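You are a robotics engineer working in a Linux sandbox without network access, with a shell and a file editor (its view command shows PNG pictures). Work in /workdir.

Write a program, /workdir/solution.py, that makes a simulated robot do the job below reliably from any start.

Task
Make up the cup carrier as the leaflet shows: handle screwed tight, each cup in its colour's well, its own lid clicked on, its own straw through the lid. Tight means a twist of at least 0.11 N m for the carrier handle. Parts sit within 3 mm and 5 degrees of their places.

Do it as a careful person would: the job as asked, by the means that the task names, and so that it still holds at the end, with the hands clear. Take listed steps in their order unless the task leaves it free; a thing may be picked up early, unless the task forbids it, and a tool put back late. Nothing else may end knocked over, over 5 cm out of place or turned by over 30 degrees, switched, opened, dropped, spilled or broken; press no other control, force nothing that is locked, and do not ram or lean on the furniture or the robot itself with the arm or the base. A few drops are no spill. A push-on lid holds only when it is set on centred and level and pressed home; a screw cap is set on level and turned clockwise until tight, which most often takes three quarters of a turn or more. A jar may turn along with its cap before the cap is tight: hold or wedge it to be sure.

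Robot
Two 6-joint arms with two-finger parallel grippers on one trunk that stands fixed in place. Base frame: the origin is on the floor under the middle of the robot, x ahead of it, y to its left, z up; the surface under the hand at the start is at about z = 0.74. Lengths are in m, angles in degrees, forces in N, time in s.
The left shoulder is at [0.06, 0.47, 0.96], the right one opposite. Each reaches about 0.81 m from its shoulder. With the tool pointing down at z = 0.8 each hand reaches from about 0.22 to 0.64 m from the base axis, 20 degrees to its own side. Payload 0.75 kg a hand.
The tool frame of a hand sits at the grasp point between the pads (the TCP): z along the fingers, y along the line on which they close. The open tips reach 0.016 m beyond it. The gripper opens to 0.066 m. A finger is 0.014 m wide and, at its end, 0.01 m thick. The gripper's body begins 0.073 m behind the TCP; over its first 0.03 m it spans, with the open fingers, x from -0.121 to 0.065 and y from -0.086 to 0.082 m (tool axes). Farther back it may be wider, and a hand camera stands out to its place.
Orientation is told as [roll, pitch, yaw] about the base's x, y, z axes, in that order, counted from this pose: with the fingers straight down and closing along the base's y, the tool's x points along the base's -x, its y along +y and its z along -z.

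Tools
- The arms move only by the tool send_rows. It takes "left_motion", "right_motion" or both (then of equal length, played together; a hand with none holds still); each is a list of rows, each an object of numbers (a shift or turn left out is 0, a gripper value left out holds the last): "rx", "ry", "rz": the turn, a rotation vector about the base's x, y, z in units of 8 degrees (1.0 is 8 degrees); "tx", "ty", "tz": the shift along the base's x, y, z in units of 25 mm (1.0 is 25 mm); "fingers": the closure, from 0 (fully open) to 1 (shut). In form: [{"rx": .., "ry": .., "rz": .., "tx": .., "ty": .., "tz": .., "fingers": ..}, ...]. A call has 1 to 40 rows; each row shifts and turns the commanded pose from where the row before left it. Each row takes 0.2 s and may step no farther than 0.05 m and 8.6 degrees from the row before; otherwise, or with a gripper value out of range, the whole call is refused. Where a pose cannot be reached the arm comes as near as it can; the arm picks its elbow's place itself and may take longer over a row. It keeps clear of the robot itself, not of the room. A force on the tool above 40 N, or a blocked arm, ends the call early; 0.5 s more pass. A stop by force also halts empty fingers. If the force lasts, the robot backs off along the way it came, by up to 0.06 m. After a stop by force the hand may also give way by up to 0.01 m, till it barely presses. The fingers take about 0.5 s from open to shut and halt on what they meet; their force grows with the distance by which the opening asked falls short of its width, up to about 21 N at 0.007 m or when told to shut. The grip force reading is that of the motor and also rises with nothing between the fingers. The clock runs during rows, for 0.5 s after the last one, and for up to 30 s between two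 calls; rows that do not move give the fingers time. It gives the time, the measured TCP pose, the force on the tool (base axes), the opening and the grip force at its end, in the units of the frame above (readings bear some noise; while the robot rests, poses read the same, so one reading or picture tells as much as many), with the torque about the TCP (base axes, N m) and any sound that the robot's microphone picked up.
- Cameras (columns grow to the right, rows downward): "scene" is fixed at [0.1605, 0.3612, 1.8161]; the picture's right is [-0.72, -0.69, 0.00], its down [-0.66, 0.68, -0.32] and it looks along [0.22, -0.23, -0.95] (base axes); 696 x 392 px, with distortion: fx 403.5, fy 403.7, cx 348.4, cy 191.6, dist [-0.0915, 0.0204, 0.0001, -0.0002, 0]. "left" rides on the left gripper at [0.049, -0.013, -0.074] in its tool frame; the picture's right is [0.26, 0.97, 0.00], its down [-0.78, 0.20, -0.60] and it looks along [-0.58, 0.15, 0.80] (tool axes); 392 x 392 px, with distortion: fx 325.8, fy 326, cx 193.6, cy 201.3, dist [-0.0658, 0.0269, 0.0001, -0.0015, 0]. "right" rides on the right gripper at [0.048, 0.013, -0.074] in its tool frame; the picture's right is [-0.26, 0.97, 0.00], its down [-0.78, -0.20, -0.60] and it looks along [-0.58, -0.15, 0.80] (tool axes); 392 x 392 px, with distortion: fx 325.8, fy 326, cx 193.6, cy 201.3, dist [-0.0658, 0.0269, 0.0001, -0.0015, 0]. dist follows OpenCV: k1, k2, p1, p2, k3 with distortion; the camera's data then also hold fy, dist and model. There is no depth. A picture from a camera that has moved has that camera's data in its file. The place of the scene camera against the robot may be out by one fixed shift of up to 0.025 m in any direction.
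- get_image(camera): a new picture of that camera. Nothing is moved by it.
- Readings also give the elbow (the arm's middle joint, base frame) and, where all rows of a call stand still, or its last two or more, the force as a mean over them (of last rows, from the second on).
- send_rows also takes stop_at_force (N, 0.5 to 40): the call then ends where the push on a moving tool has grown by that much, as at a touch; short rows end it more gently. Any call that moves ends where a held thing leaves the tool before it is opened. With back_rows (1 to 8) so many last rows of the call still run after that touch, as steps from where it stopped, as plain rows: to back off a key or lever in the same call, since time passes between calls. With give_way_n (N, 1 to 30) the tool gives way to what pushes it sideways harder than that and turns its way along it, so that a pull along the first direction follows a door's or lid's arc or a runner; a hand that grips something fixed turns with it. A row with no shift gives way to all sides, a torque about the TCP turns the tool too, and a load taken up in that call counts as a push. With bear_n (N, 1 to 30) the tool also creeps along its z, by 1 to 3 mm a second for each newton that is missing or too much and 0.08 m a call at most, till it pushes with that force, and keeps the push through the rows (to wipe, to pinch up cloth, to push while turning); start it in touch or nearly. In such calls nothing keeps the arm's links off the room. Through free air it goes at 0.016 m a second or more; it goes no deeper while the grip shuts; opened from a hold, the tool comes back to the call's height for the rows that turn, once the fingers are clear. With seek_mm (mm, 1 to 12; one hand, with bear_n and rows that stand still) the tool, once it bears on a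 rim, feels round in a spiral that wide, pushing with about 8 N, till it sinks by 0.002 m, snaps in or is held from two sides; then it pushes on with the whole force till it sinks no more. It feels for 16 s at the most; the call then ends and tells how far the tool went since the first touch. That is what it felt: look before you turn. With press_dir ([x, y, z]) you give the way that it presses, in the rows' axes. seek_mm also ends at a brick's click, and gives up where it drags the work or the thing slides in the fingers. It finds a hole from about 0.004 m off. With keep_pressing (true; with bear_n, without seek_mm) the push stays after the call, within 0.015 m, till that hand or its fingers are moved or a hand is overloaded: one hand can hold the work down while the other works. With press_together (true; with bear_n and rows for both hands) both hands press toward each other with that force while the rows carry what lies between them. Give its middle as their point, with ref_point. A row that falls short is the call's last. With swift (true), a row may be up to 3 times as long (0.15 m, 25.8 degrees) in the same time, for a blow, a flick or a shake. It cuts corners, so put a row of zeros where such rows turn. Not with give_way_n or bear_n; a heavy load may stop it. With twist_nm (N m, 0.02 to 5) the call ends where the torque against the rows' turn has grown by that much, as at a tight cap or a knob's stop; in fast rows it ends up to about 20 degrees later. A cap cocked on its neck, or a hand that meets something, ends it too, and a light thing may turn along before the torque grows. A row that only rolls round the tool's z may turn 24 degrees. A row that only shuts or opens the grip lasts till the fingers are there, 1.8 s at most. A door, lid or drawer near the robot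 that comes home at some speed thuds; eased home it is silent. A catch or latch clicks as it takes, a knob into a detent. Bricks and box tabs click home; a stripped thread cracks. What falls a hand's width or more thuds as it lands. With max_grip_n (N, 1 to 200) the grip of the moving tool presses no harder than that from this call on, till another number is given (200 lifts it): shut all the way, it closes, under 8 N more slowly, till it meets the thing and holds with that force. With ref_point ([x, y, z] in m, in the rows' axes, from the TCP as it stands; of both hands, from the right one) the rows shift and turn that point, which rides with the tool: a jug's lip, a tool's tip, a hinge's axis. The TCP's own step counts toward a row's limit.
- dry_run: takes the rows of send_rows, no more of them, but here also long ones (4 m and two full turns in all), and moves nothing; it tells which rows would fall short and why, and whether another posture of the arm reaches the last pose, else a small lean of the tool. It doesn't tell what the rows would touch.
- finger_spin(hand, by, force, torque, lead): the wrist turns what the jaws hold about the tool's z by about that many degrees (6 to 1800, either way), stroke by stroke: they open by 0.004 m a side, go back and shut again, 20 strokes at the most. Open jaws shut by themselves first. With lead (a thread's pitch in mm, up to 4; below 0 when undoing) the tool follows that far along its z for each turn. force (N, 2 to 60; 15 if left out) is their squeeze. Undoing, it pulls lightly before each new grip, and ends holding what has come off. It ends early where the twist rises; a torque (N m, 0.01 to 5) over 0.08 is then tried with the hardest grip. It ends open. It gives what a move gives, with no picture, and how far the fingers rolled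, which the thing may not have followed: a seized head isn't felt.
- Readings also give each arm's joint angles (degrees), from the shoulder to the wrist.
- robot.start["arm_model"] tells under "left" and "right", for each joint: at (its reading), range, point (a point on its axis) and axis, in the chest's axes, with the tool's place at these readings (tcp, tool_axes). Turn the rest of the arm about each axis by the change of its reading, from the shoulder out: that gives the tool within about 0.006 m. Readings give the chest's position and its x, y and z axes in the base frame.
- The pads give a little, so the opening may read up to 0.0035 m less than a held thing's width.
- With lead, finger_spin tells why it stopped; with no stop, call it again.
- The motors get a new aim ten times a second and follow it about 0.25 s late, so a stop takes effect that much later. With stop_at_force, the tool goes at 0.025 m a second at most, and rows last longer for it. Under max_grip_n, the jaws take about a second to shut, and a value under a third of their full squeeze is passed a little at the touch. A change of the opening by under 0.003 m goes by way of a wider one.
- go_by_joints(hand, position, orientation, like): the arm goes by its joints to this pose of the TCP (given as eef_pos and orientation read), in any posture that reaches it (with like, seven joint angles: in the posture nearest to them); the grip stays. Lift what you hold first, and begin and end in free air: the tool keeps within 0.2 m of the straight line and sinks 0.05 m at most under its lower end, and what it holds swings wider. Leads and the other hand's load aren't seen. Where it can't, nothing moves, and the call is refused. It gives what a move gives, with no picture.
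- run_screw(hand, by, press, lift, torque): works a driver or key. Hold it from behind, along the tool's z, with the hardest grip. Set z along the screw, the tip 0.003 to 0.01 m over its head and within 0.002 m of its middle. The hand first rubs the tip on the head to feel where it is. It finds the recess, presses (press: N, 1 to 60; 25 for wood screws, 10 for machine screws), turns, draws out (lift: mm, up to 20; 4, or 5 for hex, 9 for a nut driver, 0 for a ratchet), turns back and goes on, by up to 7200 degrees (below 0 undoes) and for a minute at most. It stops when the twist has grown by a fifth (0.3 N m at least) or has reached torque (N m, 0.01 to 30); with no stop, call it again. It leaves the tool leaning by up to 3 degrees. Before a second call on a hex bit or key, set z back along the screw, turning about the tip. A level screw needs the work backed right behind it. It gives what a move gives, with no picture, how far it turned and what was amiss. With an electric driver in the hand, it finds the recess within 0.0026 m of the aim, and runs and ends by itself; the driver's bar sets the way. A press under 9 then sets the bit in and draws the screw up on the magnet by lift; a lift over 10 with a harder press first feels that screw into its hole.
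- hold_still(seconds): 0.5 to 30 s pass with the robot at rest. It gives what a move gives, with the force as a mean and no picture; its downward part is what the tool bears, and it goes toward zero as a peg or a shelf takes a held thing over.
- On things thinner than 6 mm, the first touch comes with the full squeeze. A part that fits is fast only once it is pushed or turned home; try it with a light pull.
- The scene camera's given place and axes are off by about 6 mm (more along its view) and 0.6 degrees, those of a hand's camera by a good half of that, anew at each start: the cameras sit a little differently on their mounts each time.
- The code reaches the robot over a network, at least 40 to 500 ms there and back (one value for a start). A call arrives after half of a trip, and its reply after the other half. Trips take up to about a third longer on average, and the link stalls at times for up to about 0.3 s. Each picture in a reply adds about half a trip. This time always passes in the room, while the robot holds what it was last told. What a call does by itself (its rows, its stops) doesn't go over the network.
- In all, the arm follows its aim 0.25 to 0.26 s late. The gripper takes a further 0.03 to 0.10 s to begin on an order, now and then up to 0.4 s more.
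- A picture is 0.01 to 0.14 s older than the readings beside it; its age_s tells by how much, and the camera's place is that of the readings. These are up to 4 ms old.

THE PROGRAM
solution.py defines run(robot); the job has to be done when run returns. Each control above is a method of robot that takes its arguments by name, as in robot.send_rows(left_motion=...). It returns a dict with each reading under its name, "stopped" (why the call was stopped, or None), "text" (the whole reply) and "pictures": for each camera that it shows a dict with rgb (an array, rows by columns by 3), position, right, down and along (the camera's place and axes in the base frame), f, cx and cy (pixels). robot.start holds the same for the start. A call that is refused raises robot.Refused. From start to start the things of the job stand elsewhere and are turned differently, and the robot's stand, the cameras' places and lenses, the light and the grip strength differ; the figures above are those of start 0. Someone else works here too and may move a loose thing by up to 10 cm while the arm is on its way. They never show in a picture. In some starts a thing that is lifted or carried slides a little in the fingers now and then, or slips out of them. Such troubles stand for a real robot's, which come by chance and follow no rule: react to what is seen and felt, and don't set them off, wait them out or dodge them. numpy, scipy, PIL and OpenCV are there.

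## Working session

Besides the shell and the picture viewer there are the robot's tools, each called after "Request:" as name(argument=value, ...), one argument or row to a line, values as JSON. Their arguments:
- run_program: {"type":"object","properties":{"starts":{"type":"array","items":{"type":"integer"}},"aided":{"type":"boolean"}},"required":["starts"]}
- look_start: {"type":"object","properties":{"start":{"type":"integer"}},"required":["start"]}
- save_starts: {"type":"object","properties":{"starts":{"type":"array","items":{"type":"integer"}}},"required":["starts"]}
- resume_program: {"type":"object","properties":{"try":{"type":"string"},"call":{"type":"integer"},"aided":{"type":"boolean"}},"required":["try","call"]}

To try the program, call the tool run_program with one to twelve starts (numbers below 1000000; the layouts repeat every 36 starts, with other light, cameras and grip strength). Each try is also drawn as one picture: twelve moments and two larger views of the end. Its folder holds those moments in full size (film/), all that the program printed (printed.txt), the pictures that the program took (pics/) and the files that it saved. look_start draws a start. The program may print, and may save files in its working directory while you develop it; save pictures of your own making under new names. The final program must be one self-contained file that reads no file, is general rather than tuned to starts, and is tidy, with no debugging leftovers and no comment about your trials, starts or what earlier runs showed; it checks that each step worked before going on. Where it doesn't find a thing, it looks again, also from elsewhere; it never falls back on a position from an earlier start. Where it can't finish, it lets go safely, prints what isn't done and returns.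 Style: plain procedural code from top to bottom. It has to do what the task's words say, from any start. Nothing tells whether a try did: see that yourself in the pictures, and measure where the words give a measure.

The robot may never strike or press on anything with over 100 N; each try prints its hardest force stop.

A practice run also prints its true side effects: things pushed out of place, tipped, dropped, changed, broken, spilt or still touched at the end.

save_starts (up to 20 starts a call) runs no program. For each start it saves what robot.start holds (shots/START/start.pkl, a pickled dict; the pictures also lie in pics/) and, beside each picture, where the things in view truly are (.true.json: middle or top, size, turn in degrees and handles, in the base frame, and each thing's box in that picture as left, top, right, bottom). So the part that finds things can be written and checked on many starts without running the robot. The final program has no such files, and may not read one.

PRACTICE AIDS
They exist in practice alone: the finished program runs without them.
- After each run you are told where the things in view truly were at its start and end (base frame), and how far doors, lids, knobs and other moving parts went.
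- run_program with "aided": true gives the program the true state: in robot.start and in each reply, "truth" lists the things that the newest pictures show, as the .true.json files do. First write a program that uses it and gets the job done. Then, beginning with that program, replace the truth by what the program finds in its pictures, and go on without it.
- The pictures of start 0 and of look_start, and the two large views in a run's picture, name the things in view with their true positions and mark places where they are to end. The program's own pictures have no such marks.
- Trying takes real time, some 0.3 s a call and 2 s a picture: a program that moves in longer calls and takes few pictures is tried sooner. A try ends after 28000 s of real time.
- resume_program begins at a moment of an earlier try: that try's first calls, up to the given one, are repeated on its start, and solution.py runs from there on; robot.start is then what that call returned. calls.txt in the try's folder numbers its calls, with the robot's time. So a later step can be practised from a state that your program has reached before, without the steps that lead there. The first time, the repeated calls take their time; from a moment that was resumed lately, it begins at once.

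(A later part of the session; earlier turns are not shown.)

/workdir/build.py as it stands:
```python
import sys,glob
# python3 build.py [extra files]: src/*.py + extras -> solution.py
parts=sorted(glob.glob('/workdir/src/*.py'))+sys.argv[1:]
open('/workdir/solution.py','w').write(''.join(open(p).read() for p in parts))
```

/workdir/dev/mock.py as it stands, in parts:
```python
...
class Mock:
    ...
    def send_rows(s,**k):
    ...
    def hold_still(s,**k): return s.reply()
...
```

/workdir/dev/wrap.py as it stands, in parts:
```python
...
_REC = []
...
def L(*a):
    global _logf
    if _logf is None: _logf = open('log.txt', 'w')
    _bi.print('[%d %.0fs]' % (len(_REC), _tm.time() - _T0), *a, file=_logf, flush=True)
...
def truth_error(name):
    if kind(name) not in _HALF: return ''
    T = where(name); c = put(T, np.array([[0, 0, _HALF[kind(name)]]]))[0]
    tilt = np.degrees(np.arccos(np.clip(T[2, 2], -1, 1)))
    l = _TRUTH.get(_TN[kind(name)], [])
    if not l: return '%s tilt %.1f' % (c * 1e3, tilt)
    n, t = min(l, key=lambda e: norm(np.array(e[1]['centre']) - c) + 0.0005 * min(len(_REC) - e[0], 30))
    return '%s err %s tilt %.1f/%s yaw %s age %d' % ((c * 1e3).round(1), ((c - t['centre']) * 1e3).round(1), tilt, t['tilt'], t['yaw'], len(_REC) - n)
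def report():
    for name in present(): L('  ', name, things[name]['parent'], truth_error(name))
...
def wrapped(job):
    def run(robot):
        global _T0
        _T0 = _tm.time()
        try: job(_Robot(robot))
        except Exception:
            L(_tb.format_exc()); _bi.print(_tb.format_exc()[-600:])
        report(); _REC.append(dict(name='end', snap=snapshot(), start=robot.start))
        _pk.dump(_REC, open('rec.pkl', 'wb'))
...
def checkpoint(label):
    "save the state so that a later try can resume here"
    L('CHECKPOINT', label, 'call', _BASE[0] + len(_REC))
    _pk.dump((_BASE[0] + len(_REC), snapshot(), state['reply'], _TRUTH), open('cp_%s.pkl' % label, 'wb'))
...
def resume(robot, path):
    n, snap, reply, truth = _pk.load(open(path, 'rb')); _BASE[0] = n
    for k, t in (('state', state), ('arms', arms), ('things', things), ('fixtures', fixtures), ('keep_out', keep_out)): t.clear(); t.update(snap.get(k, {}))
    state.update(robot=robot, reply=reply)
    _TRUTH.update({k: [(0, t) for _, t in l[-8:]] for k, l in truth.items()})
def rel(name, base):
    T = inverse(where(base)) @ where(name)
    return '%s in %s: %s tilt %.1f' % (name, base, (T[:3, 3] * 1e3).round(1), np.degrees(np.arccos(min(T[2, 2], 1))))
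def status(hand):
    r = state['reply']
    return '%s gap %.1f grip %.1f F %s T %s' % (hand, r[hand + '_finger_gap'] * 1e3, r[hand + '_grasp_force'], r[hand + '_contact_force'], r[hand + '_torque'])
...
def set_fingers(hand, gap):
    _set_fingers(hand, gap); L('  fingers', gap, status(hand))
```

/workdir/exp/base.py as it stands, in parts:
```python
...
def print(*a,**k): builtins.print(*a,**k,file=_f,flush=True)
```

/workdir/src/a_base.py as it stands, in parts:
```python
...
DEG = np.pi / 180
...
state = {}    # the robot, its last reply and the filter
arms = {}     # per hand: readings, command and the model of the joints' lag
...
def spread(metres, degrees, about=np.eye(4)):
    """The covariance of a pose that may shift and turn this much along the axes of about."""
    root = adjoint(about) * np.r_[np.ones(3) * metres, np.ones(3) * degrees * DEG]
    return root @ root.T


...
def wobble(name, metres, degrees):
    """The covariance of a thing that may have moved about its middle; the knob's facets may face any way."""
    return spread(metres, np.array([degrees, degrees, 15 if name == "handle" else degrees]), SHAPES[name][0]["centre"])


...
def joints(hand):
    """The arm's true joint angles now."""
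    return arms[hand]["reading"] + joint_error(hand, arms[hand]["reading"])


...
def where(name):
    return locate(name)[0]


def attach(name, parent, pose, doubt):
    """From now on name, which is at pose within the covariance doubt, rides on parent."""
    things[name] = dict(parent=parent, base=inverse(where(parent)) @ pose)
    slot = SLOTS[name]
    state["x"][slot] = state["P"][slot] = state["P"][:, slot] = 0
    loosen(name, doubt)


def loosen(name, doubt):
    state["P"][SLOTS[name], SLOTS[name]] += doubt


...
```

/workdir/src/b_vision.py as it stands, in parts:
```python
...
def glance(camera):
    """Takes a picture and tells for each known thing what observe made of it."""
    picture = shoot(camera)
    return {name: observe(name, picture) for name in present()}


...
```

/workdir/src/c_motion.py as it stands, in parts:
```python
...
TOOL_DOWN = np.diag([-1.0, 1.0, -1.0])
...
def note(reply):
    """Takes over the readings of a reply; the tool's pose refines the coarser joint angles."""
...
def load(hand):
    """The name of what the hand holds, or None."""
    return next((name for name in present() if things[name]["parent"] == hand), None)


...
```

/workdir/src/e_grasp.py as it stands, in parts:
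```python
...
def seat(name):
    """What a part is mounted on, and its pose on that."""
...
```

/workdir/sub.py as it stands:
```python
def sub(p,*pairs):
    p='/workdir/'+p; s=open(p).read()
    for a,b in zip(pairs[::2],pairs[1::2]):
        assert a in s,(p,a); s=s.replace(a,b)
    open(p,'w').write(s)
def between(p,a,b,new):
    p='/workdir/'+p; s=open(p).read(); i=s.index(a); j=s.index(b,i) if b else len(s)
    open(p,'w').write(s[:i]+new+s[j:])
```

```bash
cd /workdir && grep "==\|HEARD\|STOP\|Error\|Setb\|cannot" runs/017_start0/log.txt | cut -c1-220 | sed 's/handle in carrier//; s/age [0-9]*//g' | head -70
```

```text
[0 0s] the right arm cannot reach
[3 5s] == : [ 0.7 -0.4 17.7] tilt 0.4 | [384.7 135.3 859.6] err [3.7 1.3 1.6] tilt 0.7/0 yaw 78.0  | [386.2 135.5 764.9] err [5.2 1.5 1.9] tilt 1.0/0 yaw -100.0 
[5 10s] == : [ 2.2 -2.1 17.5] tilt 1.0 | [383.6 134.7 859.3] err [2.6 0.7 1.3] tilt 0.6/0 yaw 78.0  | [386.2 135.5 764.9] err [5.2 1.5 1.9] tilt 1.0/0 yaw -100.0 
[5 10s] == stroke [ -45.77   22.18   81.34   -0.24   75.95 -162.05]
[18 30s] == : [-0.7 -0.9 20.1] tilt 1.0 | [385.6 135.7 860.3] err [4.6 1.7 2.3] tilt 0.8/0 yaw 78.0  | [385.5 136.  763.2] err [4.5 2.  0.2] tilt 0.2/0 yaw -100.0 
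[19 34s] == turned 45 None left gap 31.0 grip 21.1 F [-2.1, 1.5, -0.7] T [0.09, 0.08, 0.01]
[20 35s] == : [ 1.8  0.8 15.2] tilt 1.3 | [384.  136.7 855.5] err [ 3.   1.7 -2.5] tilt 1.7/0 yaw 34.0  | [384.4 135.8 763.4] err [3.4 0.8 0.4] tilt 0.4/0 yaw -101.0 
[21 39s] == turned 45 None left gap 30.9 grip 20.9 F [3.9, -1.9, 0.0] T [-0.17, 0.01, 0.0]
[22 41s] == : [-1.3  2.  13.6] tilt 1.0 | [389.7 139.6 854.3] err [ 6.7  4.6 -3.7] tilt 0.7/0 yaw -10.0  | [387.3 137.5 763.7] err [4.3 1.5 0.7] tilt 0.3/0 yaw -103.0 
[23 44s] == turned 45 None left gap 30.9 grip 20.1 F [3.1, -2.0, -0.4] T [-0.18, 0.14, -0.02]
[24 46s] == : [-0.1  6.  13.7] tilt 0.9 | [389.3 138.4 854.6] err [ 6.3  3.4 -3.4] tilt 0.7/0 yaw -10.0  | [384.6 139.  763.9] err [1.6 3.  0.9] tilt 0.3/0 yaw -103.0 
[25 50s] == turned 45 None left gap 30.9 grip 20.8 F [-2.9, 4.0, 0.1] T [-0.53, 0.05, 0.05]
[26 52s] == : [ 2.4  1.6 12.6] tilt 0.7 | [383.6 138.1 853.4] err [ 3.6  1.1 -4.6] tilt 0.4/1 yaw -53.0  | [381.8 141.2 763.7] err [4.8 2.2 0.7] tilt 0.3/0 yaw -98.0 
[27 56s] == turned 45 None left gap 30.9 grip 21.0 F [5.0, -3.8, 3.5] T [0.11, 0.86, -0.02]
[28 57s] == : [ 6.8 -1.1 12.5] tilt 0.9 | [381.8 140.9 853.3] err [ 3.8 -5.1 -3.7] tilt 0.8/0 yaw -141.0  | [382.9 146.3 763.8] err [4.9 0.3 0.8] tilt 0.1/0 yaw -94.0 
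[29 63s] == turned 45 None left gap 30.5 grip 20.2 F [1.4, -3.1, -0.5] T [0.32, 0.46, 0.04]
[30 65s] == : [ 3.8 -5.3 12.5] tilt 0.8 | [378.4 143.2 853.1] err [ 0.4 -2.8 -3.9] tilt 0.6/0 yaw 174.0  | [382.8 146.3 763.6] err [4.8 0.3 0.6] tilt 0.2/0 yaw -94.0 
[33 69s] == : [ 3.8 -5.3 12.5] tilt 0.8 | [378.5 143.2 853.1] err [ 0.5 -2.8 -3.9] tilt 0.6/0 yaw 174.0  | [382.9 146.4 763.6] err [4.9 0.4 0.6] tilt 0.2/0 yaw -94.0 
[33 69s] == stroke [ -45.21   21.46   83.71   -0.58   75.12 -150.65]
[44 88s] == : [-1.6 -1.  18.2] tilt 0.9 | [381.8 147.6 858.5] err [3.8 1.6 1.5] tilt 0.8/0 yaw 174.0  | [382.4 147.2 763.3] err [4.4 1.2 0.3] tilt 0.2/0 yaw -94.0 
[45 92s] == turned 45 None left gap 29.2 grip 21.3 F [2.6, -3.6, 0.3] T [-0.11, -0.04, 0.04]
[46 94s] == : [ 3.8 -0.9 17.7] tilt 1.1 | [381.4 145.3 857.9] err [ 3.4 -0.7  0.9] tilt 1.1/0 yaw 129.0  | [382.3 147.2 763.2] err [4.3 1.2 0.2] tilt 0.2/0 yaw -94.0 
[47 98s] == turned 45 None left gap 29.2 grip 21.7 F [2.2, -1.4, -0.7] T [0.19, 0.14, 0.04]
[48 100s] == : [ 0.8 -0.6 17.5] tilt 0.2 | [381.2 146.9 857.9] err [ 4.2 -0.1  0.9] tilt 0.3/0 yaw 84.0  | [382.2 147.2 763.3] err [5.2 0.2 0.3] tilt 0.2/0 yaw -93.0 
[49 106s] == turned 45 None left gap 29.2 grip 21.0 F [1.5, -1.4, -1.1] T [0.01, 0.03, -0.01]
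[50 107s] == : [ 0.1 -1.  17.7] tilt 0.2 | [380.5 148.5 857.8] err [3.5 1.5 0.8] tilt 0.3/0 yaw 39.0  | [381.8 148.2 763.1] err [4.8 1.2 0.1] tilt 0.1/0 yaw -93.0 
[51 111s] == turned 45 None left gap 29.2 grip 21.4 F [5.1, -5.2, 0.8] T [0.2, 0.23, 0.06]
[52 112s] == : [-0.9 -1.  16.9] tilt 0.4 | [380.7 148.6 857.1] err [3.7 1.6 1.1] tilt 0.1/0 yaw -6.0  | [381.3 147.7 763.2] err [4.3 0.7 0.2] tilt 0.3/0 yaw -94.0 
[53 116s] == turned 45 None left gap 29.2 grip 21.5 F [1.2, -1.5, -0.5] T [0.03, 0.03, 0.01]
[54 117s] == : [ 0.8 -0.4 16.8] tilt 0.7 | [379.1 147.2 857.3] err [2.1 0.2 1.3] tilt 0.6/0 yaw -6.0  | [379.3 147.1 763.5] err [2.3 0.1 0.5] tilt 0.2/0 yaw -94.0 
[55 121s] == turned 45 None left gap 29.2 grip 20.9 F [1.9, -1.6, 0.8] T [0.15, 0.2, -0.02]
[56 122s] == : [-0.  -0.3 16.9] tilt 0.5 | [378.4 148.4 857.4] err [1.4 1.4 1.4] tilt 0.3/0 yaw -6.0  | [378.6 147.9 763.6] err [1.6 0.9 0.6] tilt 0.3/0 yaw -94.0 
[59 126s] == : [-1.   2.3 16.6] tilt 0.5 | [379.5 148.1 857.1] err [5.5 1.1 1.1] tilt 0.7/0 yaw -96.0  | [378.2 147.2 763.5] err [4.2 0.2 0.5] tilt 0.2/0 yaw -97.0 
[59 126s] == stroke [ -45.3    19.93   85.29    0.42   74.24 -153.17]
[74 148s] == : [ 5.6  5.8 17.9] tilt 1.8 | [380.7 144.5 858. ] err [ 6.7 -2.5  2. ] tilt 1.9/0 yaw -96.0  | [377.9 148.2 763.2] err [2.9 1.2 0.2] tilt 0.2/0 yaw -97.0 
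[75 153s] == turned 45 None left gap 29.0 grip 21.2 F [4.8, -5.4, 0.5] T [0.23, 0.74, 0.04]
[76 154s] == : [ 2.  -2.  18.3] tilt 0.4 | [375.6 146.9 858.5] err [ 2.6 -0.1  1.5] tilt 0.4/1 yaw -141.0  | [377.6 147.9 763.1] err [2.6 0.9 0.1] tilt 0.2/0 yaw -97.0 
[77 159s] == turned 45 None left gap 29.0 grip 21.4 F [-0.1, -0.5, 0.0] T [0.25, 0.02, 0.03]
[78 161s] == : [ 0.  -2.3 17.7] tilt 0.4 | [375.9 148.1 858.4] err [1.9 1.1 2.4] tilt 0.0/0 yaw 175.0  | [378.2 147.8 763.7] err [ 4.2  1.8 -0.3] tilt 0.5/0 yaw -98.0 
[79 166s] == turned 45 None left gap 29.1 grip 21.1 F [1.9, -1.5, -0.1] T [0.36, 0.0, 0.02]
[80 168s] == : [-1.  -1.3 17.6] tilt 0.4 | [377.5 149.3 858.6] err [2.5 2.3 2.6] tilt 0.3/1 yaw 130.0  | [378.7 147.6 764. ] err [3.7 1.6 0. ] tilt 0.5/1 yaw -98.0 
[81 172s] == turned 45 None left gap 29.0 grip 21.0 F [3.7, -4.7, 0.2] T [0.3, -0.01, 0.02]
[82 174s] == : [-2.7  0.1 17.4] tilt 0.8 | [381.2 148.5 858.6] err [4.2 3.5 2.6] tilt 0.2/1 yaw 86.0  | [380.6 145.7 764.2] err [4.6 1.7 0.2] tilt 1.0/1 yaw -96.0 
[83 179s] == turned 45 None left gap 29.0 grip 20.5 F [5.1, -5.8, 0.8] T [0.26, -0.17, -0.01]
[84 180s] == : [-0.8  0.  15.9] tilt 0.3 | [383.1 144.8 858.5] err [4.1 1.8 1.5] tilt 1.3/1 yaw 41.0  | [380.8 144.3 765.6] err [4.8 0.3 0.6] tilt 1.1/1 yaw -96.0 
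[85 185s] == turned 45 None left gap 29.0 grip 20.5 F [-4.3, 4.0, -0.1] T [-0.15, -0.07, 0.04]
[86 186s] == : [-0.6  0.4 16. ] tilt 0.2 | [381.  144.9 858.1] err [2.  1.9 1.1] tilt 1.1/1 yaw 41.0  | [379.8 145.9 765. ] err [4.8 0.9 0. ] tilt 1.2/1 yaw -97.0 
[89 192s] == : [-0.6  0.4 16. ] tilt 0.2 | [380.6 145.7 858.1] err [1.6 2.7 1.1] tilt 0.9/1 yaw 41.0  | [379.6 146.4 765.1] err [4.6 0.4 2.1] tilt 1.0/0 yaw -97.0 
```

```bash
cd /workdir && grep CHECK runs/017_start0/log.txt; cat > exp/x6.py <<'E'
def look(hand, *names):
    glance(hand + " camera")
    for n in names: L('==', rel(n, seat(n)[0]), '|', truth_error(n), '|', truth_error('carrier'))
def job(robot):
    resume(robot, '/workdir/runs/017_start0/cp_top.pkl')
    hand = 'left'
    attach('handle', 'carrier', where('handle'), wobble('handle', 0.002, 1.5))
    for k in range(7):
        r = note(robot.finger_spin(hand=hand, by=300, force=20, torque=0.2, lead=1.25))
        L('==', {k: v for k, v in r.items() if k not in robot.start and k != 'text' and 'so far' not in k}, status(hand), r['time_s'], (joints(hand) / DEG).round())
        loosen('carrier', spread([.003,.003,0],[0,0,10])); look(hand, 'handle')
run = wrapped(job)
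E
python3 build.py dev/wrap.py exp/x6.py
```

```text
[18 30s] CHECKPOINT top call 137
```

Request:
resume_program(
  try="017_start0",
  call=137,
  aided=true,
)

```text
start 0: the program ran to its end; ended at 563 s after 14 calls; force stops 0; side effects: none; picture: runs/018_start0/film.png
truly, at the start (base frame, m): cup carrier middle [0.381, 0.134, 0.763], turned -100.0 degrees; juice cup middle [0.411, 0.566, 0.799], turned 2.0 degrees; cup straw middle [0.435, -0.13, 0.835], turned -90.0 degrees; juice cup middle [0.402, 0.413, 0.807], turned -179.0 degrees; cup straw middle [0.525, -0.065, 0.835], turned -90.0 degrees; juice cup middle [0.584, 0.463, 0.807], turned -105.0 degrees; cup straw middle [0.435, -0.06, 0.835], turned -90.0 degrees; carrier handle middle [0.597, -0.181, 0.84], turned 1.0 degrees; cup lid middle [0.32, 0.324, 0.759], turned 33.0 degrees; cup lid middle [0.45, -0.285, 0.755], turned 115.0 degrees; cup lid middle [0.334, -0.248, 0.759], turned -80.0 degrees; lid board middle [0.425, -0.135, 0.764], turned -90.0 degrees; cup board middle [0.425, 0.395, 0.744], turned -90.0 degrees; carrier leaflet middle [0.716, 0.167, 0.873], turned -89.0 degrees
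truly, at the end (base frame, m): cup carrier middle [0.389, 0.143, 0.763], turned -151.0 degrees; juice cup middle [0.411, 0.566, 0.799], turned 2.0 degrees; cup straw middle [0.435, -0.13, 0.835], turned -90.0 degrees; juice cup middle [0.402, 0.413, 0.807], turned -179.0 degrees; cup straw middle [0.525, -0.065, 0.835], turned -90.0 degrees; juice cup middle [0.584, 0.463, 0.807], turned -105.0 degrees; cup straw middle [0.435, -0.06, 0.835], turned -90.0 degrees; carrier handle middle [0.389, 0.143, 0.854], turned 32.0 degrees; cup lid middle [0.32, 0.324, 0.759], turned 33.0 degrees; cup lid middle [0.45, -0.285, 0.755], turned 115.0 degrees; cup lid middle [0.334, -0.248, 0.759], turned -80.0 degrees; cup board middle [0.425, 0.395, 0.744], turned -90.0 degrees; lid board middle [0.425, -0.135, 0.764], turned -90.0 degrees; carrier leaflet middle [0.716, 0.167, 0.873], turned -89.0 degrees
```

```bash
cd /workdir && grep "==\|HEARD\|STOP\|Error\|Setb\|cannot" runs/018_start0/log.txt | cut -c1-420 | sed 's/handle in carrier//; s/age [0-9]*//g' | head -70
```

```text
[1 8s] == {'left_mean force': [-4.58, 4.14, -1.78], 'right_mean force': [-0.65, -0.08, -0.44], 'fingers rolled': 300.0, 'strokes': 2} left gap 47.7 grip 0.0 F [-3.8, 2.5, -1.2] T [0.12, 0.16, 0.0] 402.1 [-45.  23.  80.  -0.  77. 138.]
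[2 9s] == : [-0.7 -0.9 20.1] tilt 1.0 | [384.1 139.8 860.3] err [ 4.1 -0.2  3.3] tilt 0.8/0 yaw 139.0  | [384.  140.2 763.1] err [4.  0.2 0.1] tilt 0.2/0 yaw -105.0 
[3 43s] == {'left_mean force': [3.61, -4.03, 1.13], 'right_mean force': [0.0, -0.22, 0.17], 'fingers rolled': 300.0, 'strokes': 6} left gap 47.4 grip 0.0 F [4.0, -4.9, 1.7] T [0.16, 0.17, -0.01] 450.3 [-46.  23.  81.  -0.  76. 138.]
[4 45s] == : [-0.7 -0.9 20.1] tilt 1.0 | [384.4 137.5 860.3] err [ 5.4 -0.5  4.3] tilt 0.8/0 yaw -161.0  | [384.3 137.9 763.1] err [ 5.3 -0.1  0.1] tilt 0.2/0 yaw -104.0 
[5 79s] == {'left_mean force': [-0.89, 0.61, -0.48], 'right_mean force': [-0.15, 0.01, 0.09], 'fingers rolled': 300.0, 'strokes': 5} left gap 45.6 grip 0.0 F [-1.5, 1.2, -1.1] T [-0.16, -0.15, 0.01] 491.9 [-45.  23.  81.  -0.  76.  99.]
[6 80s] == : [ 9.7  0.8 15.2] tilt 3.2 | [382.1 135.4 855.2] err [ 3.1 -2.6  0.2] tilt 3.3/0 yaw -99.0  | [383.4 139.3 763.1] err [4.4 1.3 0.1] tilt 0.2/0 yaw -105.0 
[7 104s] STOP the twist at the wrist rose to the torque asked for
[7 104s] == {'left_mean force': [-1.13, 1.5, -1.51], 'right_mean force': [-0.03, 0.03, -0.1], 'fingers rolled': 174.0, 'strokes': 3} left gap 66.0 grip 0.1 F [-0.6, 0.8, -2.0] T [-0.19, -0.18, 0.02] 523.1 [-45.  23.  81.  -0.  77.  87.]
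[8 106s] == : [ 9.7  0.8 15.2] tilt 3.3 | [381.8 135.  855.3] err [ 2.8 -3.   0.3] tilt 3.4/0 yaw -99.0  | [383.1 138.8 763.2] err [ 1.1 -2.2  0.2] tilt 0.2/0 yaw -141.0 
[9 115s] STOP the twist at the wrist rose to the torque asked for
[9 115s] == {'left_mean force': [-1.29, 1.62, -1.49], 'right_mean force': [-0.06, 0.1, 0.05], 'fingers rolled': 0.0, 'strokes': 2} left gap 48.0 grip 0.2 F [-1.4, 0.5, -0.4] T [-0.14, -0.15, -0.01] 535.9 [-45.  23.  81.  -0.  76.  93.]
[10 117s] == : [-0.5  1.9 14.9] tilt 0.5 | [389.1 142.2 855.2] err [5.1 0.2 1.2] tilt 0.6/0 yaw 36.0  | [387.1 141.3 763.2] err [ 3.1 -0.7  0.2] tilt 0.2/0 yaw -144.0 
[11 126s] STOP the twist at the wrist rose to the torque asked for
[11 126s] == {'left_mean force': [-1.42, 0.97, -1.27], 'right_mean force': [0.18, -0.22, 0.16], 'fingers rolled': 4.0, 'strokes': 2} left gap 48.3 grip 0.0 F [-1.3, 2.2, -1.6] T [-0.18, -0.15, 0.0] 548.7 [-45.  23.  81.  -0.  76. 101.]
[12 127s] == : [-2.9  1.5 15.4] tilt 0.3 | [392.  145.1 855.6] err [5.  2.1 1.6] tilt 0.1/0 yaw 33.0  | [389.7 142.4 763.2] err [ 2.7 -0.6  0.2] tilt 0.2/0 yaw -149.0 
[13 137s] STOP the twist at the wrist rose to the torque asked for
[13 137s] == {'left_mean force': [-0.58, 0.34, -0.41], 'right_mean force': [-0.02, 0.12, 0.04], 'fingers rolled': 4.0, 'strokes': 2} left gap 48.7 grip 0.2 F [3.8, -2.4, 1.9] T [0.11, 0.18, 0.0] 562.1 [-45.  23.  81.  -0.  76. 111.]
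[14 138s] == : [-2.9  1.5 15.4] tilt 0.3 | [392.  145.1 855.6] err [3.  2.1 1.6] tilt 0.1/0 yaw 32.0  | [389.7 142.4 763.2] err [ 0.7 -0.6  0.2] tilt 0.2/0 yaw -151.0 
```

```bash
cd /workdir && python3 - <<'E'
from sub import *
sub('dev/wrap.py',"report(); _REC.append","report(); checkpoint('end'); _REC.append")
import pickle
rec=pickle.load(open('runs/018_start0/rec.pkl','rb'))
pickle.dump((151,rec[-1]['snap'],rec[-2]['r'],{}),open('runs/018_start0/cp_end.pkl','wb'))
E
cat > exp/x6.py <<'E'
def job(robot):
    resume(robot, '/workdir/runs/018_start0/cp_end.pkl')
    hand = 'left'
    def roll(d, n=1, **o):
        z = Rotation.from_euler("xyz", state['reply']["left_orientation"], degrees=True).as_matrix() @ TOOL_DOWN[:, 2]
        r = note(robot.send_rows(left_motion=[dict(zip(('rx', 'ry', 'rz'), (z * d / 8).tolist()))] * n, **o))
        L('==', d * n, o, '%.1f' % (arms[hand]['reading'][5] / DEG), status(hand), r.get('heard'), r['stopped'], r['left_eef_pos'][2])
    roll(-6, 15); roll(-6, 15)
    for k in range(4): roll(3)
    roll(-6, 2)
    set_fingers(hand, 0)
    for k in range(8): roll(2)
    roll(5, 4)
    glance('left camera'); L('==', truth_error('carrier'), truth_error('handle'))
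    for f in (3, 6, 10, 16, 25):
        roll(2, 7, bear_n=f, keep_pressing=True); roll(2)
        glance('left camera'); L('==', truth_error('carrier'), truth_error('handle'))
run = wrapped(job)
E
python3 build.py dev/wrap.py exp/x6.py
```

```text
(no output)
```

Request:
resume_program(
  try="018_start0",
  call=151,
  aided=true,
)

```text
start 0: the program ran to its end; ended at 616 s after 0 calls; force stops 0; side effects: none; picture: runs/019_start0/film.png
truly, at the start (base frame, m): cup carrier middle [0.381, 0.134, 0.763], turned -100.0 degrees; juice cup middle [0.411, 0.566, 0.799], turned 2.0 degrees; cup straw middle [0.435, -0.13, 0.835], turned -90.0 degrees; juice cup middle [0.402, 0.413, 0.807], turned -179.0 degrees; cup straw middle [0.525, -0.065, 0.835], turned -90.0 degrees; juice cup middle [0.584, 0.463, 0.807], turned -105.0 degrees; cup straw middle [0.435, -0.06, 0.835], turned -90.0 degrees; carrier handle middle [0.597, -0.181, 0.84], turned 1.0 degrees; cup lid middle [0.32, 0.324, 0.759], turned 33.0 degrees; cup lid middle [0.45, -0.285, 0.755], turned 115.0 degrees; cup lid middle [0.334, -0.248, 0.759], turned -80.0 degrees; lid board middle [0.425, -0.135, 0.764], turned -90.0 degrees; cup board middle [0.425, 0.395, 0.744], turned -90.0 degrees; carrier leaflet middle [0.716, 0.167, 0.873], turned -89.0 degrees
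truly, at the end (base frame, m): cup carrier middle [0.376, 0.151, 0.763], turned -122.0 degrees; juice cup middle [0.411, 0.566, 0.799], turned 2.0 degrees; cup straw middle [0.435, -0.13, 0.835], turned -90.0 degrees; juice cup middle [0.402, 0.413, 0.807], turned -179.0 degrees; cup straw middle [0.525, -0.065, 0.835], turned -90.0 degrees; juice cup middle [0.584, 0.463, 0.807], turned -105.0 degrees; cup straw middle [0.435, -0.06, 0.835], turned -90.0 degrees; carrier handle middle [0.376, 0.151, 0.854], turned 57.0 degrees; cup lid middle [0.32, 0.324, 0.759], turned 33.0 degrees; cup lid middle [0.45, -0.285, 0.755], turned 115.0 degrees; cup lid middle [0.334, -0.248, 0.759], turned -80.0 degrees; lid board middle [0.425, -0.135, 0.764], turned -90.0 degrees; cup board middle [0.425, 0.395, 0.744], turned -90.0 degrees; carrier leaflet middle [0.716, 0.167, 0.873], turned -89.0 degrees
Traceback (most recent call last):
  File "solution.py", line 1539, in run
    try: job(_Robot(robot))
         ~~~^^^^^^^^^^^^^^^
  File "solution.py", line 1571, in job
    roll(-6, 15); roll(-6, 15)
    ~~~~^^^^^^^^
  File "solution.py", line 1568, in roll
    z = Rotation.from_euler("xyz", state['reply']["left_orientation"], degrees=True).as_matrix() @ TOOL_DOWN[:, 2]
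                                   ~~~~~~~~~~~~~~^^^^^^^^^^^^^^^^^^^^
KeyError: 'left_orientation'
```

```bash
cd /workdir && grep "==\|HEARD\|STOP\|Error\|Setb\|cannot" runs/019_start0/log.txt | cut -c1-420 | sed 's/handle in carrier//; s/age [0-9]*//g' | head -70
```

```text
KeyError: 'left_orientation'
```

```bash
cd /workdir && python3 - <<'E'
from sub import *
sub('dev/wrap.py',"    state.update(robot=robot, reply=reply)\n","    state.update(robot=robot, reply=reply); note(robot.hold_still(seconds=0.5))\n")
E
python3 build.py dev/wrap.py exp/x6.py
```

```text
(no output)
```

Request:
resume_program(
  try="018_start0",
  call=151,
  aided=true,
)

```text
start 0: the program ran to its end; ended at 669 s after 34 calls; force stops 0; side effects: carrier handle is still touched; picture: runs/020_start0/film.png
truly, at the start (base frame, m): cup carrier middle [0.381, 0.134, 0.763], turned -100.0 degrees; juice cup middle [0.411, 0.566, 0.799], turned 2.0 degrees; cup straw middle [0.435, -0.13, 0.835], turned -90.0 degrees; juice cup middle [0.402, 0.413, 0.807], turned -179.0 degrees; cup straw middle [0.525, -0.065, 0.835], turned -90.0 degrees; juice cup middle [0.584, 0.463, 0.807], turned -105.0 degrees; cup straw middle [0.435, -0.06, 0.835], turned -90.0 degrees; carrier handle middle [0.597, -0.181, 0.84], turned 1.0 degrees; cup lid middle [0.32, 0.324, 0.759], turned 33.0 degrees; cup lid middle [0.45, -0.285, 0.755], turned 115.0 degrees; cup lid middle [0.334, -0.248, 0.759], turned -80.0 degrees; lid board middle [0.425, -0.135, 0.764], turned -90.0 degrees; cup board middle [0.425, 0.395, 0.744], turned -90.0 degrees; carrier leaflet middle [0.716, 0.167, 0.873], turned -89.0 degrees
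truly, at the end (base frame, m): cup carrier middle [0.367, 0.144, 0.763], turned -130.0 degrees; juice cup middle [0.411, 0.566, 0.799], turned 2.0 degrees; cup straw middle [0.435, -0.13, 0.835], turned -90.0 degrees; juice cup middle [0.402, 0.413, 0.807], turned -179.0 degrees; cup straw middle [0.525, -0.065, 0.835], turned -90.0 degrees; juice cup middle [0.584, 0.463, 0.807], turned -105.0 degrees; cup straw middle [0.435, -0.06, 0.835], turned -90.0 degrees; carrier handle middle [0.368, 0.144, 0.854], turned 49.0 degrees; cup lid middle [0.32, 0.324, 0.759], turned 33.0 degrees; cup lid middle [0.45, -0.285, 0.755], turned 115.0 degrees; cup lid middle [0.334, -0.248, 0.759], turned -80.0 degrees; lid board middle [0.425, -0.135, 0.764], turned -90.0 degrees; cup board middle [0.425, 0.395, 0.744], turned -90.0 degrees; carrier leaflet middle [0.716, 0.167, 0.873], turned -89.0 degrees
```

```bash
cd /workdir && grep "==\|HEARD\|STOP\|Error\|Setb\|cannot" runs/020_start0/log.txt | cut -c1-420 | sed 's/handle in carrier//; s/age [0-9]*//g' | head -70
```

```text
[2 4s] == -90 {} -23.9 left gap 0.1 grip 15.2 F [-2.8, 4.8, -1.9] T [-0.04, -0.04, -0.06] None None 0.9501
[3 6s] == -90 {} -114.3 left gap 0.1 grip 15.0 F [1.2, -0.2, 2.0] T [-0.05, -0.13, -0.03] None None 0.9508
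[4 7s] == 3 {} -111.8 left gap 0.1 grip 15.4 F [-3.1, 4.7, -0.5] T [-0.2, -0.16, 0.01] None None 0.9509
[5 8s] == 3 {} -108.7 left gap 0.1 grip 15.2 F [1.7, -0.4, 1.0] T [0.09, 0.08, -0.02] None None 0.9508
[6 9s] == 3 {} -105.9 left gap 0.1 grip 15.6 F [-1.3, 2.2, -0.4] T [-0.07, 0.03, -0.01] None None 0.951
[7 9s] == 3 {} -102.7 left gap 0.1 grip 15.0 F [1.2, 0.4, 1.2] T [0.12, 0.06, 0.01] None None 0.9509
[8 10s] == -12 {} -114.4 left gap 0.1 grip 15.2 F [5.6, -4.5, 2.9] T [0.06, 0.2, -0.02] None None 0.9506
[10 12s] == 2 {} -112.9 left gap 0.1 grip 15.0 F [0.1, 0.5, 1.3] T [-0.24, -0.1, 0.02] None None 0.9504
[11 13s] == 2 {} -111.1 left gap 0.1 grip 15.2 F [-2.8, 4.1, -0.4] T [-0.23, -0.16, 0.03] None None 0.9508
[12 14s] == 2 {} -108.6 left gap 0.1 grip 15.4 F [-2.1, 3.7, -1.9] T [-0.09, -0.22, -0.06] None None 0.9508
[13 15s] == 2 {} -107.1 left gap 0.1 grip 15.3 F [-1.9, 0.5, -0.5] T [-0.16, 0.01, 0.02] None None 0.9508
[14 16s] == 2 {} -104.8 left gap 0.1 grip 14.7 F [-1.9, 1.9, -1.3] T [-0.1, -0.03, 0.01] None None 0.9507
[15 17s] == 2 {} -102.7 left gap 0.1 grip 15.0 F [-0.5, 1.4, 0.8] T [0.04, 0.12, 0.0] None None 0.9505
[16 18s] == 2 {} -100.9 left gap 0.1 grip 15.0 F [-0.4, 1.5, -0.6] T [-0.09, -0.01, 0.02] None None 0.9503
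[17 19s] == 2 {} -98.9 left gap 0.1 grip 15.3 F [-2.2, 1.7, -0.8] T [-0.12, -0.01, 0.03] None None 0.9502
[18 21s] == 20 {} -78.4 left gap 0.1 grip 14.8 F [-2.8, 3.9, -1.6] T [-0.11, -0.27, -0.04] None None 0.9495
[19 23s] == [372.4 136.  767.4] err [ 6.4 -8.   0.4] tilt 3.2/3 yaw -130.0  [377.5 140.1 859.9] err [13.5 -7.9  1.9] tilt 3.0/3 yaw 49.0 
[20 25s] == 14 {'bear_n': 3, 'keep_pressing': True} -65.0 left gap 0.1 grip 15.0 F [4.4, -6.2, 6.0] T [0.02, -0.04, 0.04] None None 0.9467
[21 26s] == 2 {} -62.8 left gap 0.1 grip 15.2 F [2.9, -4.8, 4.3] T [-0.13, -0.2, -0.01] None None 0.9466
[22 28s] == [366.6 143.4 765.6] err [-0.4 -0.6  0.6] tilt 2.1/1 yaw -130.0  [369.6 147.1 858. ] err [3.6 1.1 2. ] tilt 1.8/1 yaw 49.0 
[23 30s] == 14 {'bear_n': 6, 'keep_pressing': True} -48.9 left gap 0.1 grip 15.3 F [3.4, -6.0, 7.1] T [0.2, 0.07, -0.02] None None 0.9427
[24 31s] == 2 {} -47.0 left gap 0.1 grip 15.1 F [1.3, -4.8, 6.8] T [0.09, 0.2, 0.02] None None 0.9416
[25 32s] == [369.2 147.4 764.1] err [2.2 3.4 0.1] tilt 1.4/1 yaw -130.0  [371.  148.8 856.5] err [5.  2.8 0.5] tilt 1.5/1 yaw 49.0 
[26 34s] == 14 {'bear_n': 10, 'keep_pressing': True} -33.2 left gap 0.1 grip 14.8 F [5.9, -11.3, 14.4] T [0.29, 0.22, 0.09] None None 0.9398
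[27 35s] == 2 {} -31.2 left gap 0.1 grip 15.2 F [4.5, -9.7, 12.9] T [0.29, 0.09, 0.09] None None 0.9398
[28 37s] == [372.  146.6 763.1] err [5.  2.6 0.1] tilt 0.4/0 yaw -130.0  [375.2 146.9 855.5] err [8.2 2.9 1.5] tilt 0.4/0 yaw 49.0 
[29 39s] == 14 {'bear_n': 16, 'keep_pressing': True} -17.8 left gap 0.1 grip 14.5 F [-3.9, -1.9, 17.0] T [-0.01, 0.03, 0.13] None None 0.9397
[30 40s] == 2 {} -16.1 left gap 0.1 grip 14.9 F [-3.9, -1.4, 19.0] T [0.12, -0.22, 0.14] None None 0.9396
[31 42s] == [372.1 146.  763.2] err [5.1 2.  0.2] tilt 0.3/0 yaw -130.0  [375.5 146.1 855.6] err [8.5 2.1 1.6] tilt 0.2/0 yaw 49.0 
[32 45s] == 14 {'bear_n': 25, 'keep_pressing': True} -2.8 left gap 0.1 grip 15.0 F [-6.8, -0.5, 27.2] T [0.25, -0.36, 0.32] None None 0.9399
[33 46s] == 2 {} -1.1 left gap 0.1 grip 15.3 F [-6.4, 1.2, 28.7] T [-0.01, -0.21, 0.32] None None 0.9399
[34 48s] == [372.2 145.8 763.3] err [5.2 1.8 0.3] tilt 0.4/0 yaw -130.0  [375.9 145.9 855.6] err [7.9 1.9 1.6] tilt 0.1/0 yaw 49.0 
```

```bash
cd /workdir && grep "short\|HEARD\|press\|==" runs/012_start0/log.txt | grep -v "ARMP" | sed -n '/red lid/,/green lid/p' | cut -c1-170 | head -24; python3 - <<'E'
import json,glob,numpy as np
for n in range(36):
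    T={}
    for f in glob.glob(f'/workdir/shots/{n}/pics/*.true.json'):
        d=json.load(open(f)); d=d if isinstance(d,list) else d.get('things',d)
        for t in d: T[(t['name'],tuple(np.round(t['centre'],3)))]=t
    c=[k[1] for k in T if k[0]=='cup carrier']
    if not c: print(n,'?'); continue
    c=np.array(c[0]); parts=np.array([k[1] for k in T if k[0] in('juice cup','cup lid','cup straw','carrier handle')])
    b=[k[1][:2] for k in T if 'board' in k[0]]
    print(n,c[:2],'dL %.2f dR %.2f'%(np.hypot(c[0]-.06,c[1]-.47),np.hypot(c[0]-.06,c[1]+.47)),len(parts),'minx %.2f'%parts[:,0].min(),'boardx',[float(x[0]) for x in b][:1],end=' | ' if n%2==0 else '\n')
E
```

```text
[142 346s] ===== red lid
[143 351s] KEY hardest press of base, trunk or arm so far 43 N
[144 352s] KEY hardest press of base, trunk or arm so far 43 N
[145 355s] KEY hardest press of base, trunk or arm so far 43 N
[147 358s] KEY hardest press of base, trunk or arm so far 43 N
[149 361s] KEY hardest press of base, trunk or arm so far 43 N
[150 363s] KEY hardest press of base, trunk or arm so far 43 N
[151 365s] KEY hardest press of base, trunk or arm so far 43 N
[152 367s] KEY hardest press of base, trunk or arm so far 43 N
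[153 369s] KEY hardest press of base, trunk or arm so far 43 N
[154 371s] KEY hardest press of base, trunk or arm so far 43 N
[155 373s] KEY hardest press of base, trunk or arm so far 43 N
[156 375s]   == red lid in red cup: [-127.    68.5   24.4] tilt 1.5 | [320.4 327.4 787.2] err [2.4 2.4 0.2] tilt 2.6/2 yaw 26.0 age 0
[157 380s] KEY hardest press of base, trunk or arm so far 43 N
[159 396s] KEY hardest press of base, trunk or arm so far 43 N
[160 397s] KEY hardest press of base, trunk or arm so far 43 N
[162 401s] KEY hardest press of base, trunk or arm so far 43 N
[163 403s] KEY hardest press of base, trunk or arm so far 43 N
[164 404s] KEY hardest press of base, trunk or arm so far 43 N
[165 406s] KEY hardest press of base, trunk or arm so far 43 N
[166 408s] KEY hardest press of base, trunk or arm so far 43 N
[168 411s] KEY hardest press of base, trunk or arm so far 43 N
[169 413s] KEY hardest press of base, trunk or arm so far 43 N
[170 415s] KEY hardest press of base, trunk or arm so far 43 N
0 [0.381 0.134] dL 0.46 dR 0.68 10 minx 0.32 boardx [0.425] | 1 [ 0.436 -0.014] dL 0.61 dR 0.59 10 minx 0.33 boardx [0.482]
2 [0.468 0.041] dL 0.59 dR 0.65 9 minx 0.36 boardx [0.53] | 3 [0.363 0.138] dL 0.45 dR 0.68 10 minx 0.28 boardx [0.421]
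4 [0.414 0.11 ] dL 0.50 dR 0.68 10 minx 0.35 boardx [0.425] | 5 [0.486 0.134] dL 0.54 dR 0.74 10 minx 0.33 boardx [0.475]
6 [ 0.491 -0.009] dL 0.64 dR 0.63 10 minx 0.31 boardx [0.482] | 7 [0.374 0.08 ] dL 0.50 dR 0.63 10 minx 0.28 boardx [0.374]
8 [0.429 0.066] dL 0.55 dR 0.65 10 minx 0.32 boardx [0.475] | 9 [ 0.46 -0.02] dL 0.63 dR 0.60 10 minx 0.33 boardx [0.475]
10 [0.529 0.082] dL 0.61 dR 0.72 10 minx 0.36 boardx [0.506] | 11 [0.48  0.237] dL 0.48 dR 0.82 10 minx 0.32 boardx [0.479]
12 [0.429 0.232] dL 0.44 dR 0.79 10 minx 0.36 boardx [0.48] | 13 [0.435 0.086] dL 0.54 dR 0.67 10 minx 0.34 boardx [0.481]
14 [0.588 0.027] dL 0.69 dR 0.73 10 minx 0.39 boardx [0.53] | 15 [0.444 0.172] dL 0.49 dR 0.75 10 minx 0.29 boardx [0.425]
16 [ 0.447 -0.019] dL 0.62 dR 0.59 10 minx 0.36 boardx [0.472] | 17 [0.504 0.067] dL 0.60 dR 0.70 10 minx 0.37 boardx [0.525]
18 [0.442 0.193] dL 0.47 dR 0.77 10 minx 0.28 boardx [0.417] | 19 [0.439 0.013] dL 0.59 dR 0.61 10 minx 0.33 boardx [0.475]
20 [0.483 0.096] dL 0.56 dR 0.71 10 minx 0.35 boardx [0.478] | 21 [ 0.506 -0.034] dL 0.67 dR 0.62 10 minx 0.34 boardx [0.475]
22 [0.452 0.022] dL 0.60 dR 0.63 9 minx 0.34 boardx [0.43] | 23 [ 0.46 -0.02] dL 0.63 dR 0.60 10 minx 0.43 boardx [0.479]
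24 [0.493 0.086] dL 0.58 dR 0.70 10 minx 0.31 boardx [0.475] | 25 [0.452 0.189] dL 0.48 dR 0.77 10 minx 0.28 boardx [0.425]
26 [0.365 0.119] dL 0.47 dR 0.66 10 minx 0.30 boardx [0.425] | 27 [0.414 0.12 ] dL 0.50 dR 0.69 10 minx 0.32 boardx [0.475]
28 [0.469 0.054] dL 0.58 dR 0.66 10 minx 0.33 boardx [] | 29 [0.497 0.191] dL 0.52 dR 0.79 10 minx 0.34 boardx [0.475]
30 [0.452 0.073] dL 0.56 dR 0.67 10 minx 0.31 boardx [0.475] | 31 [0.431 0.021] dL 0.58 dR 0.62 10 minx 0.29 boardx [0.425]
32 [ 0.483 -0.014] dL 0.64 dR 0.62 10 minx 0.32 boardx [0.475] | 33 [0.452 0.134] dL 0.52 dR 0.72 10 minx 0.34 boardx [0.482]
34 [ 0.49 -0.01] dL 0.64 dR 0.63 10 minx 0.31 boardx [0.475] | 35 [0.476 0.026] dL 0.61 dR 0.65 10 minx 0.34 boardx []
```

```bash
cd /workdir && grep -v KEY runs/012_start0/log.txt | grep "short\|HEARD\|press\|==" | sed -n '/= red lid/,/= green lid/p' | cut -c1-150 | head -18
```

```text
[142 346s] ===== red lid
[156 375s]   == red lid in red cup: [-127.    68.5   24.4] tilt 1.5 | [320.4 327.4 787.2] err [2.4 2.4 0.2] tilt 2.6/2 yaw 26.0 age 0
[173 419s]   == red lid in red cup: [ -0.8  -0.1 128.4] tilt 0.2 | [362.1 195.  892.2] err [3.1 2.  0.2] tilt 0.4/1 yaw -16.0 age 0
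[174 421s] short -0.0012458799504541027 left gap 19.8 grip 21.1 F [2.1, -1.2, 0.1] T [0.13, 0.13, -0.02]
[175 423s] short -0.001255507619667303 left gap 19.8 grip 20.6 F [1.7, -0.4, -0.1] T [0.14, 0.08, -0.02]
[176 426s] short 0.0015965325093548755 left gap 19.7 grip 21.3 F [-3.3, 3.9, 0.4] T [0.03, 0.08, 0.03]
[177 428s]   == red lid in red cup: [  0.3  -0.2 112.3] tilt 0.2 | [362.9 194.2 876.2] err [3.9 1.2 0.2] tilt 0.7/0 yaw -17.0 age 0
[178 430s] press 4 red lid in red cup: [  0.6  -0.  111.8] tilt 0.3 left gap 19.7 grip 21.6 F [0.3, -1.1, 6.4] T [0.1, 0.03, 0.0]
[179 433s] press 8 red lid in red cup: [ -0.2  -0.  111.6] tilt 0.3 left gap 19.7 grip 21.1 F [2.6, -1.7, 10.8] T [0.23, 0.14, 0.02]
[180 436s] press 12 red lid in red cup: [ -0.5   0.3 111.2] tilt 0.3 left gap 19.7 grip 20.8 F [0.8, -0.5, 13.3] T [0.25, -0.04, -0.02]
[181 439s] press 17 red lid in red cup: [ -0.4   0.3 111.1] tilt 0.3 left gap 19.7 grip 20.7 F [-3.2, 2.6, 15.5] T [-0.15, -0.26, -0.04]
[182 442s] press 23 red lid in red cup: [  0.3   0.1 110.8] tilt 0.4 left gap 19.7 grip 21.0 F [0.5, -1.8, 25.5] T [0.02, -0.37, -0.02]
[183 443s]   == red lid in red cup: [  0.1  -0.1 110.9] tilt 0.3 | [362.9 194.5 874.8] err [ 3.9  1.5 -1.2] tilt 0.7/0 yaw -18.0 age 0
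[187 452s]   == red lid in red cup: [  0.1   0.5 111.9] tilt 0.5 | [363.4 194.9 875.8] err [ 3.4  1.9 -0.2] tilt 0.0/0 yaw -17.0 age 0
[187 452s] ===== green lid
```

```bash
cd /workdir && grep -n "heard" runs/012_start0/log.txt | cut -c1-150; python3 - <<'E'
import pickle
rec=pickle.load(open('/workdir/runs/012_start0/rec.pkl','rb'))
for i,e in enumerate(rec[:-1]):
    if e['r'].get('heard'): print(i+1,e['name'],repr(e['r']['heard']))
print(rec[174]['r'].keys())
E
```

```text
794:[176 426s] KEY heard snap
797:[176 426s] SOUND heard: snap
1066:[236 557s] KEY heard snap
1069:[236 557s] SOUND heard: snap
176 send_rows 'snap'
236 send_rows 'snap'
dict_keys(['stopped', 'time_s', 'left_eef_pos', 'left_orientation', 'left_contact_force', 'left_torque', 'left_finger_gap', 'left_grasp_force', 'left_joint angles', 'left_elbow', 'right_eef_pos', 'right_orientation', 'right_contact_force', 'right_torque', 'right_finger_gap', 'right_grasp_force', 'right_joint angles', 'right_elbow', "left joints allow a turn about the tool's z of", 'chest position', 'chest axes', 'hardest press of base, trunk or arm so far', 'stops so far', 'truth', 'pictures'])
```

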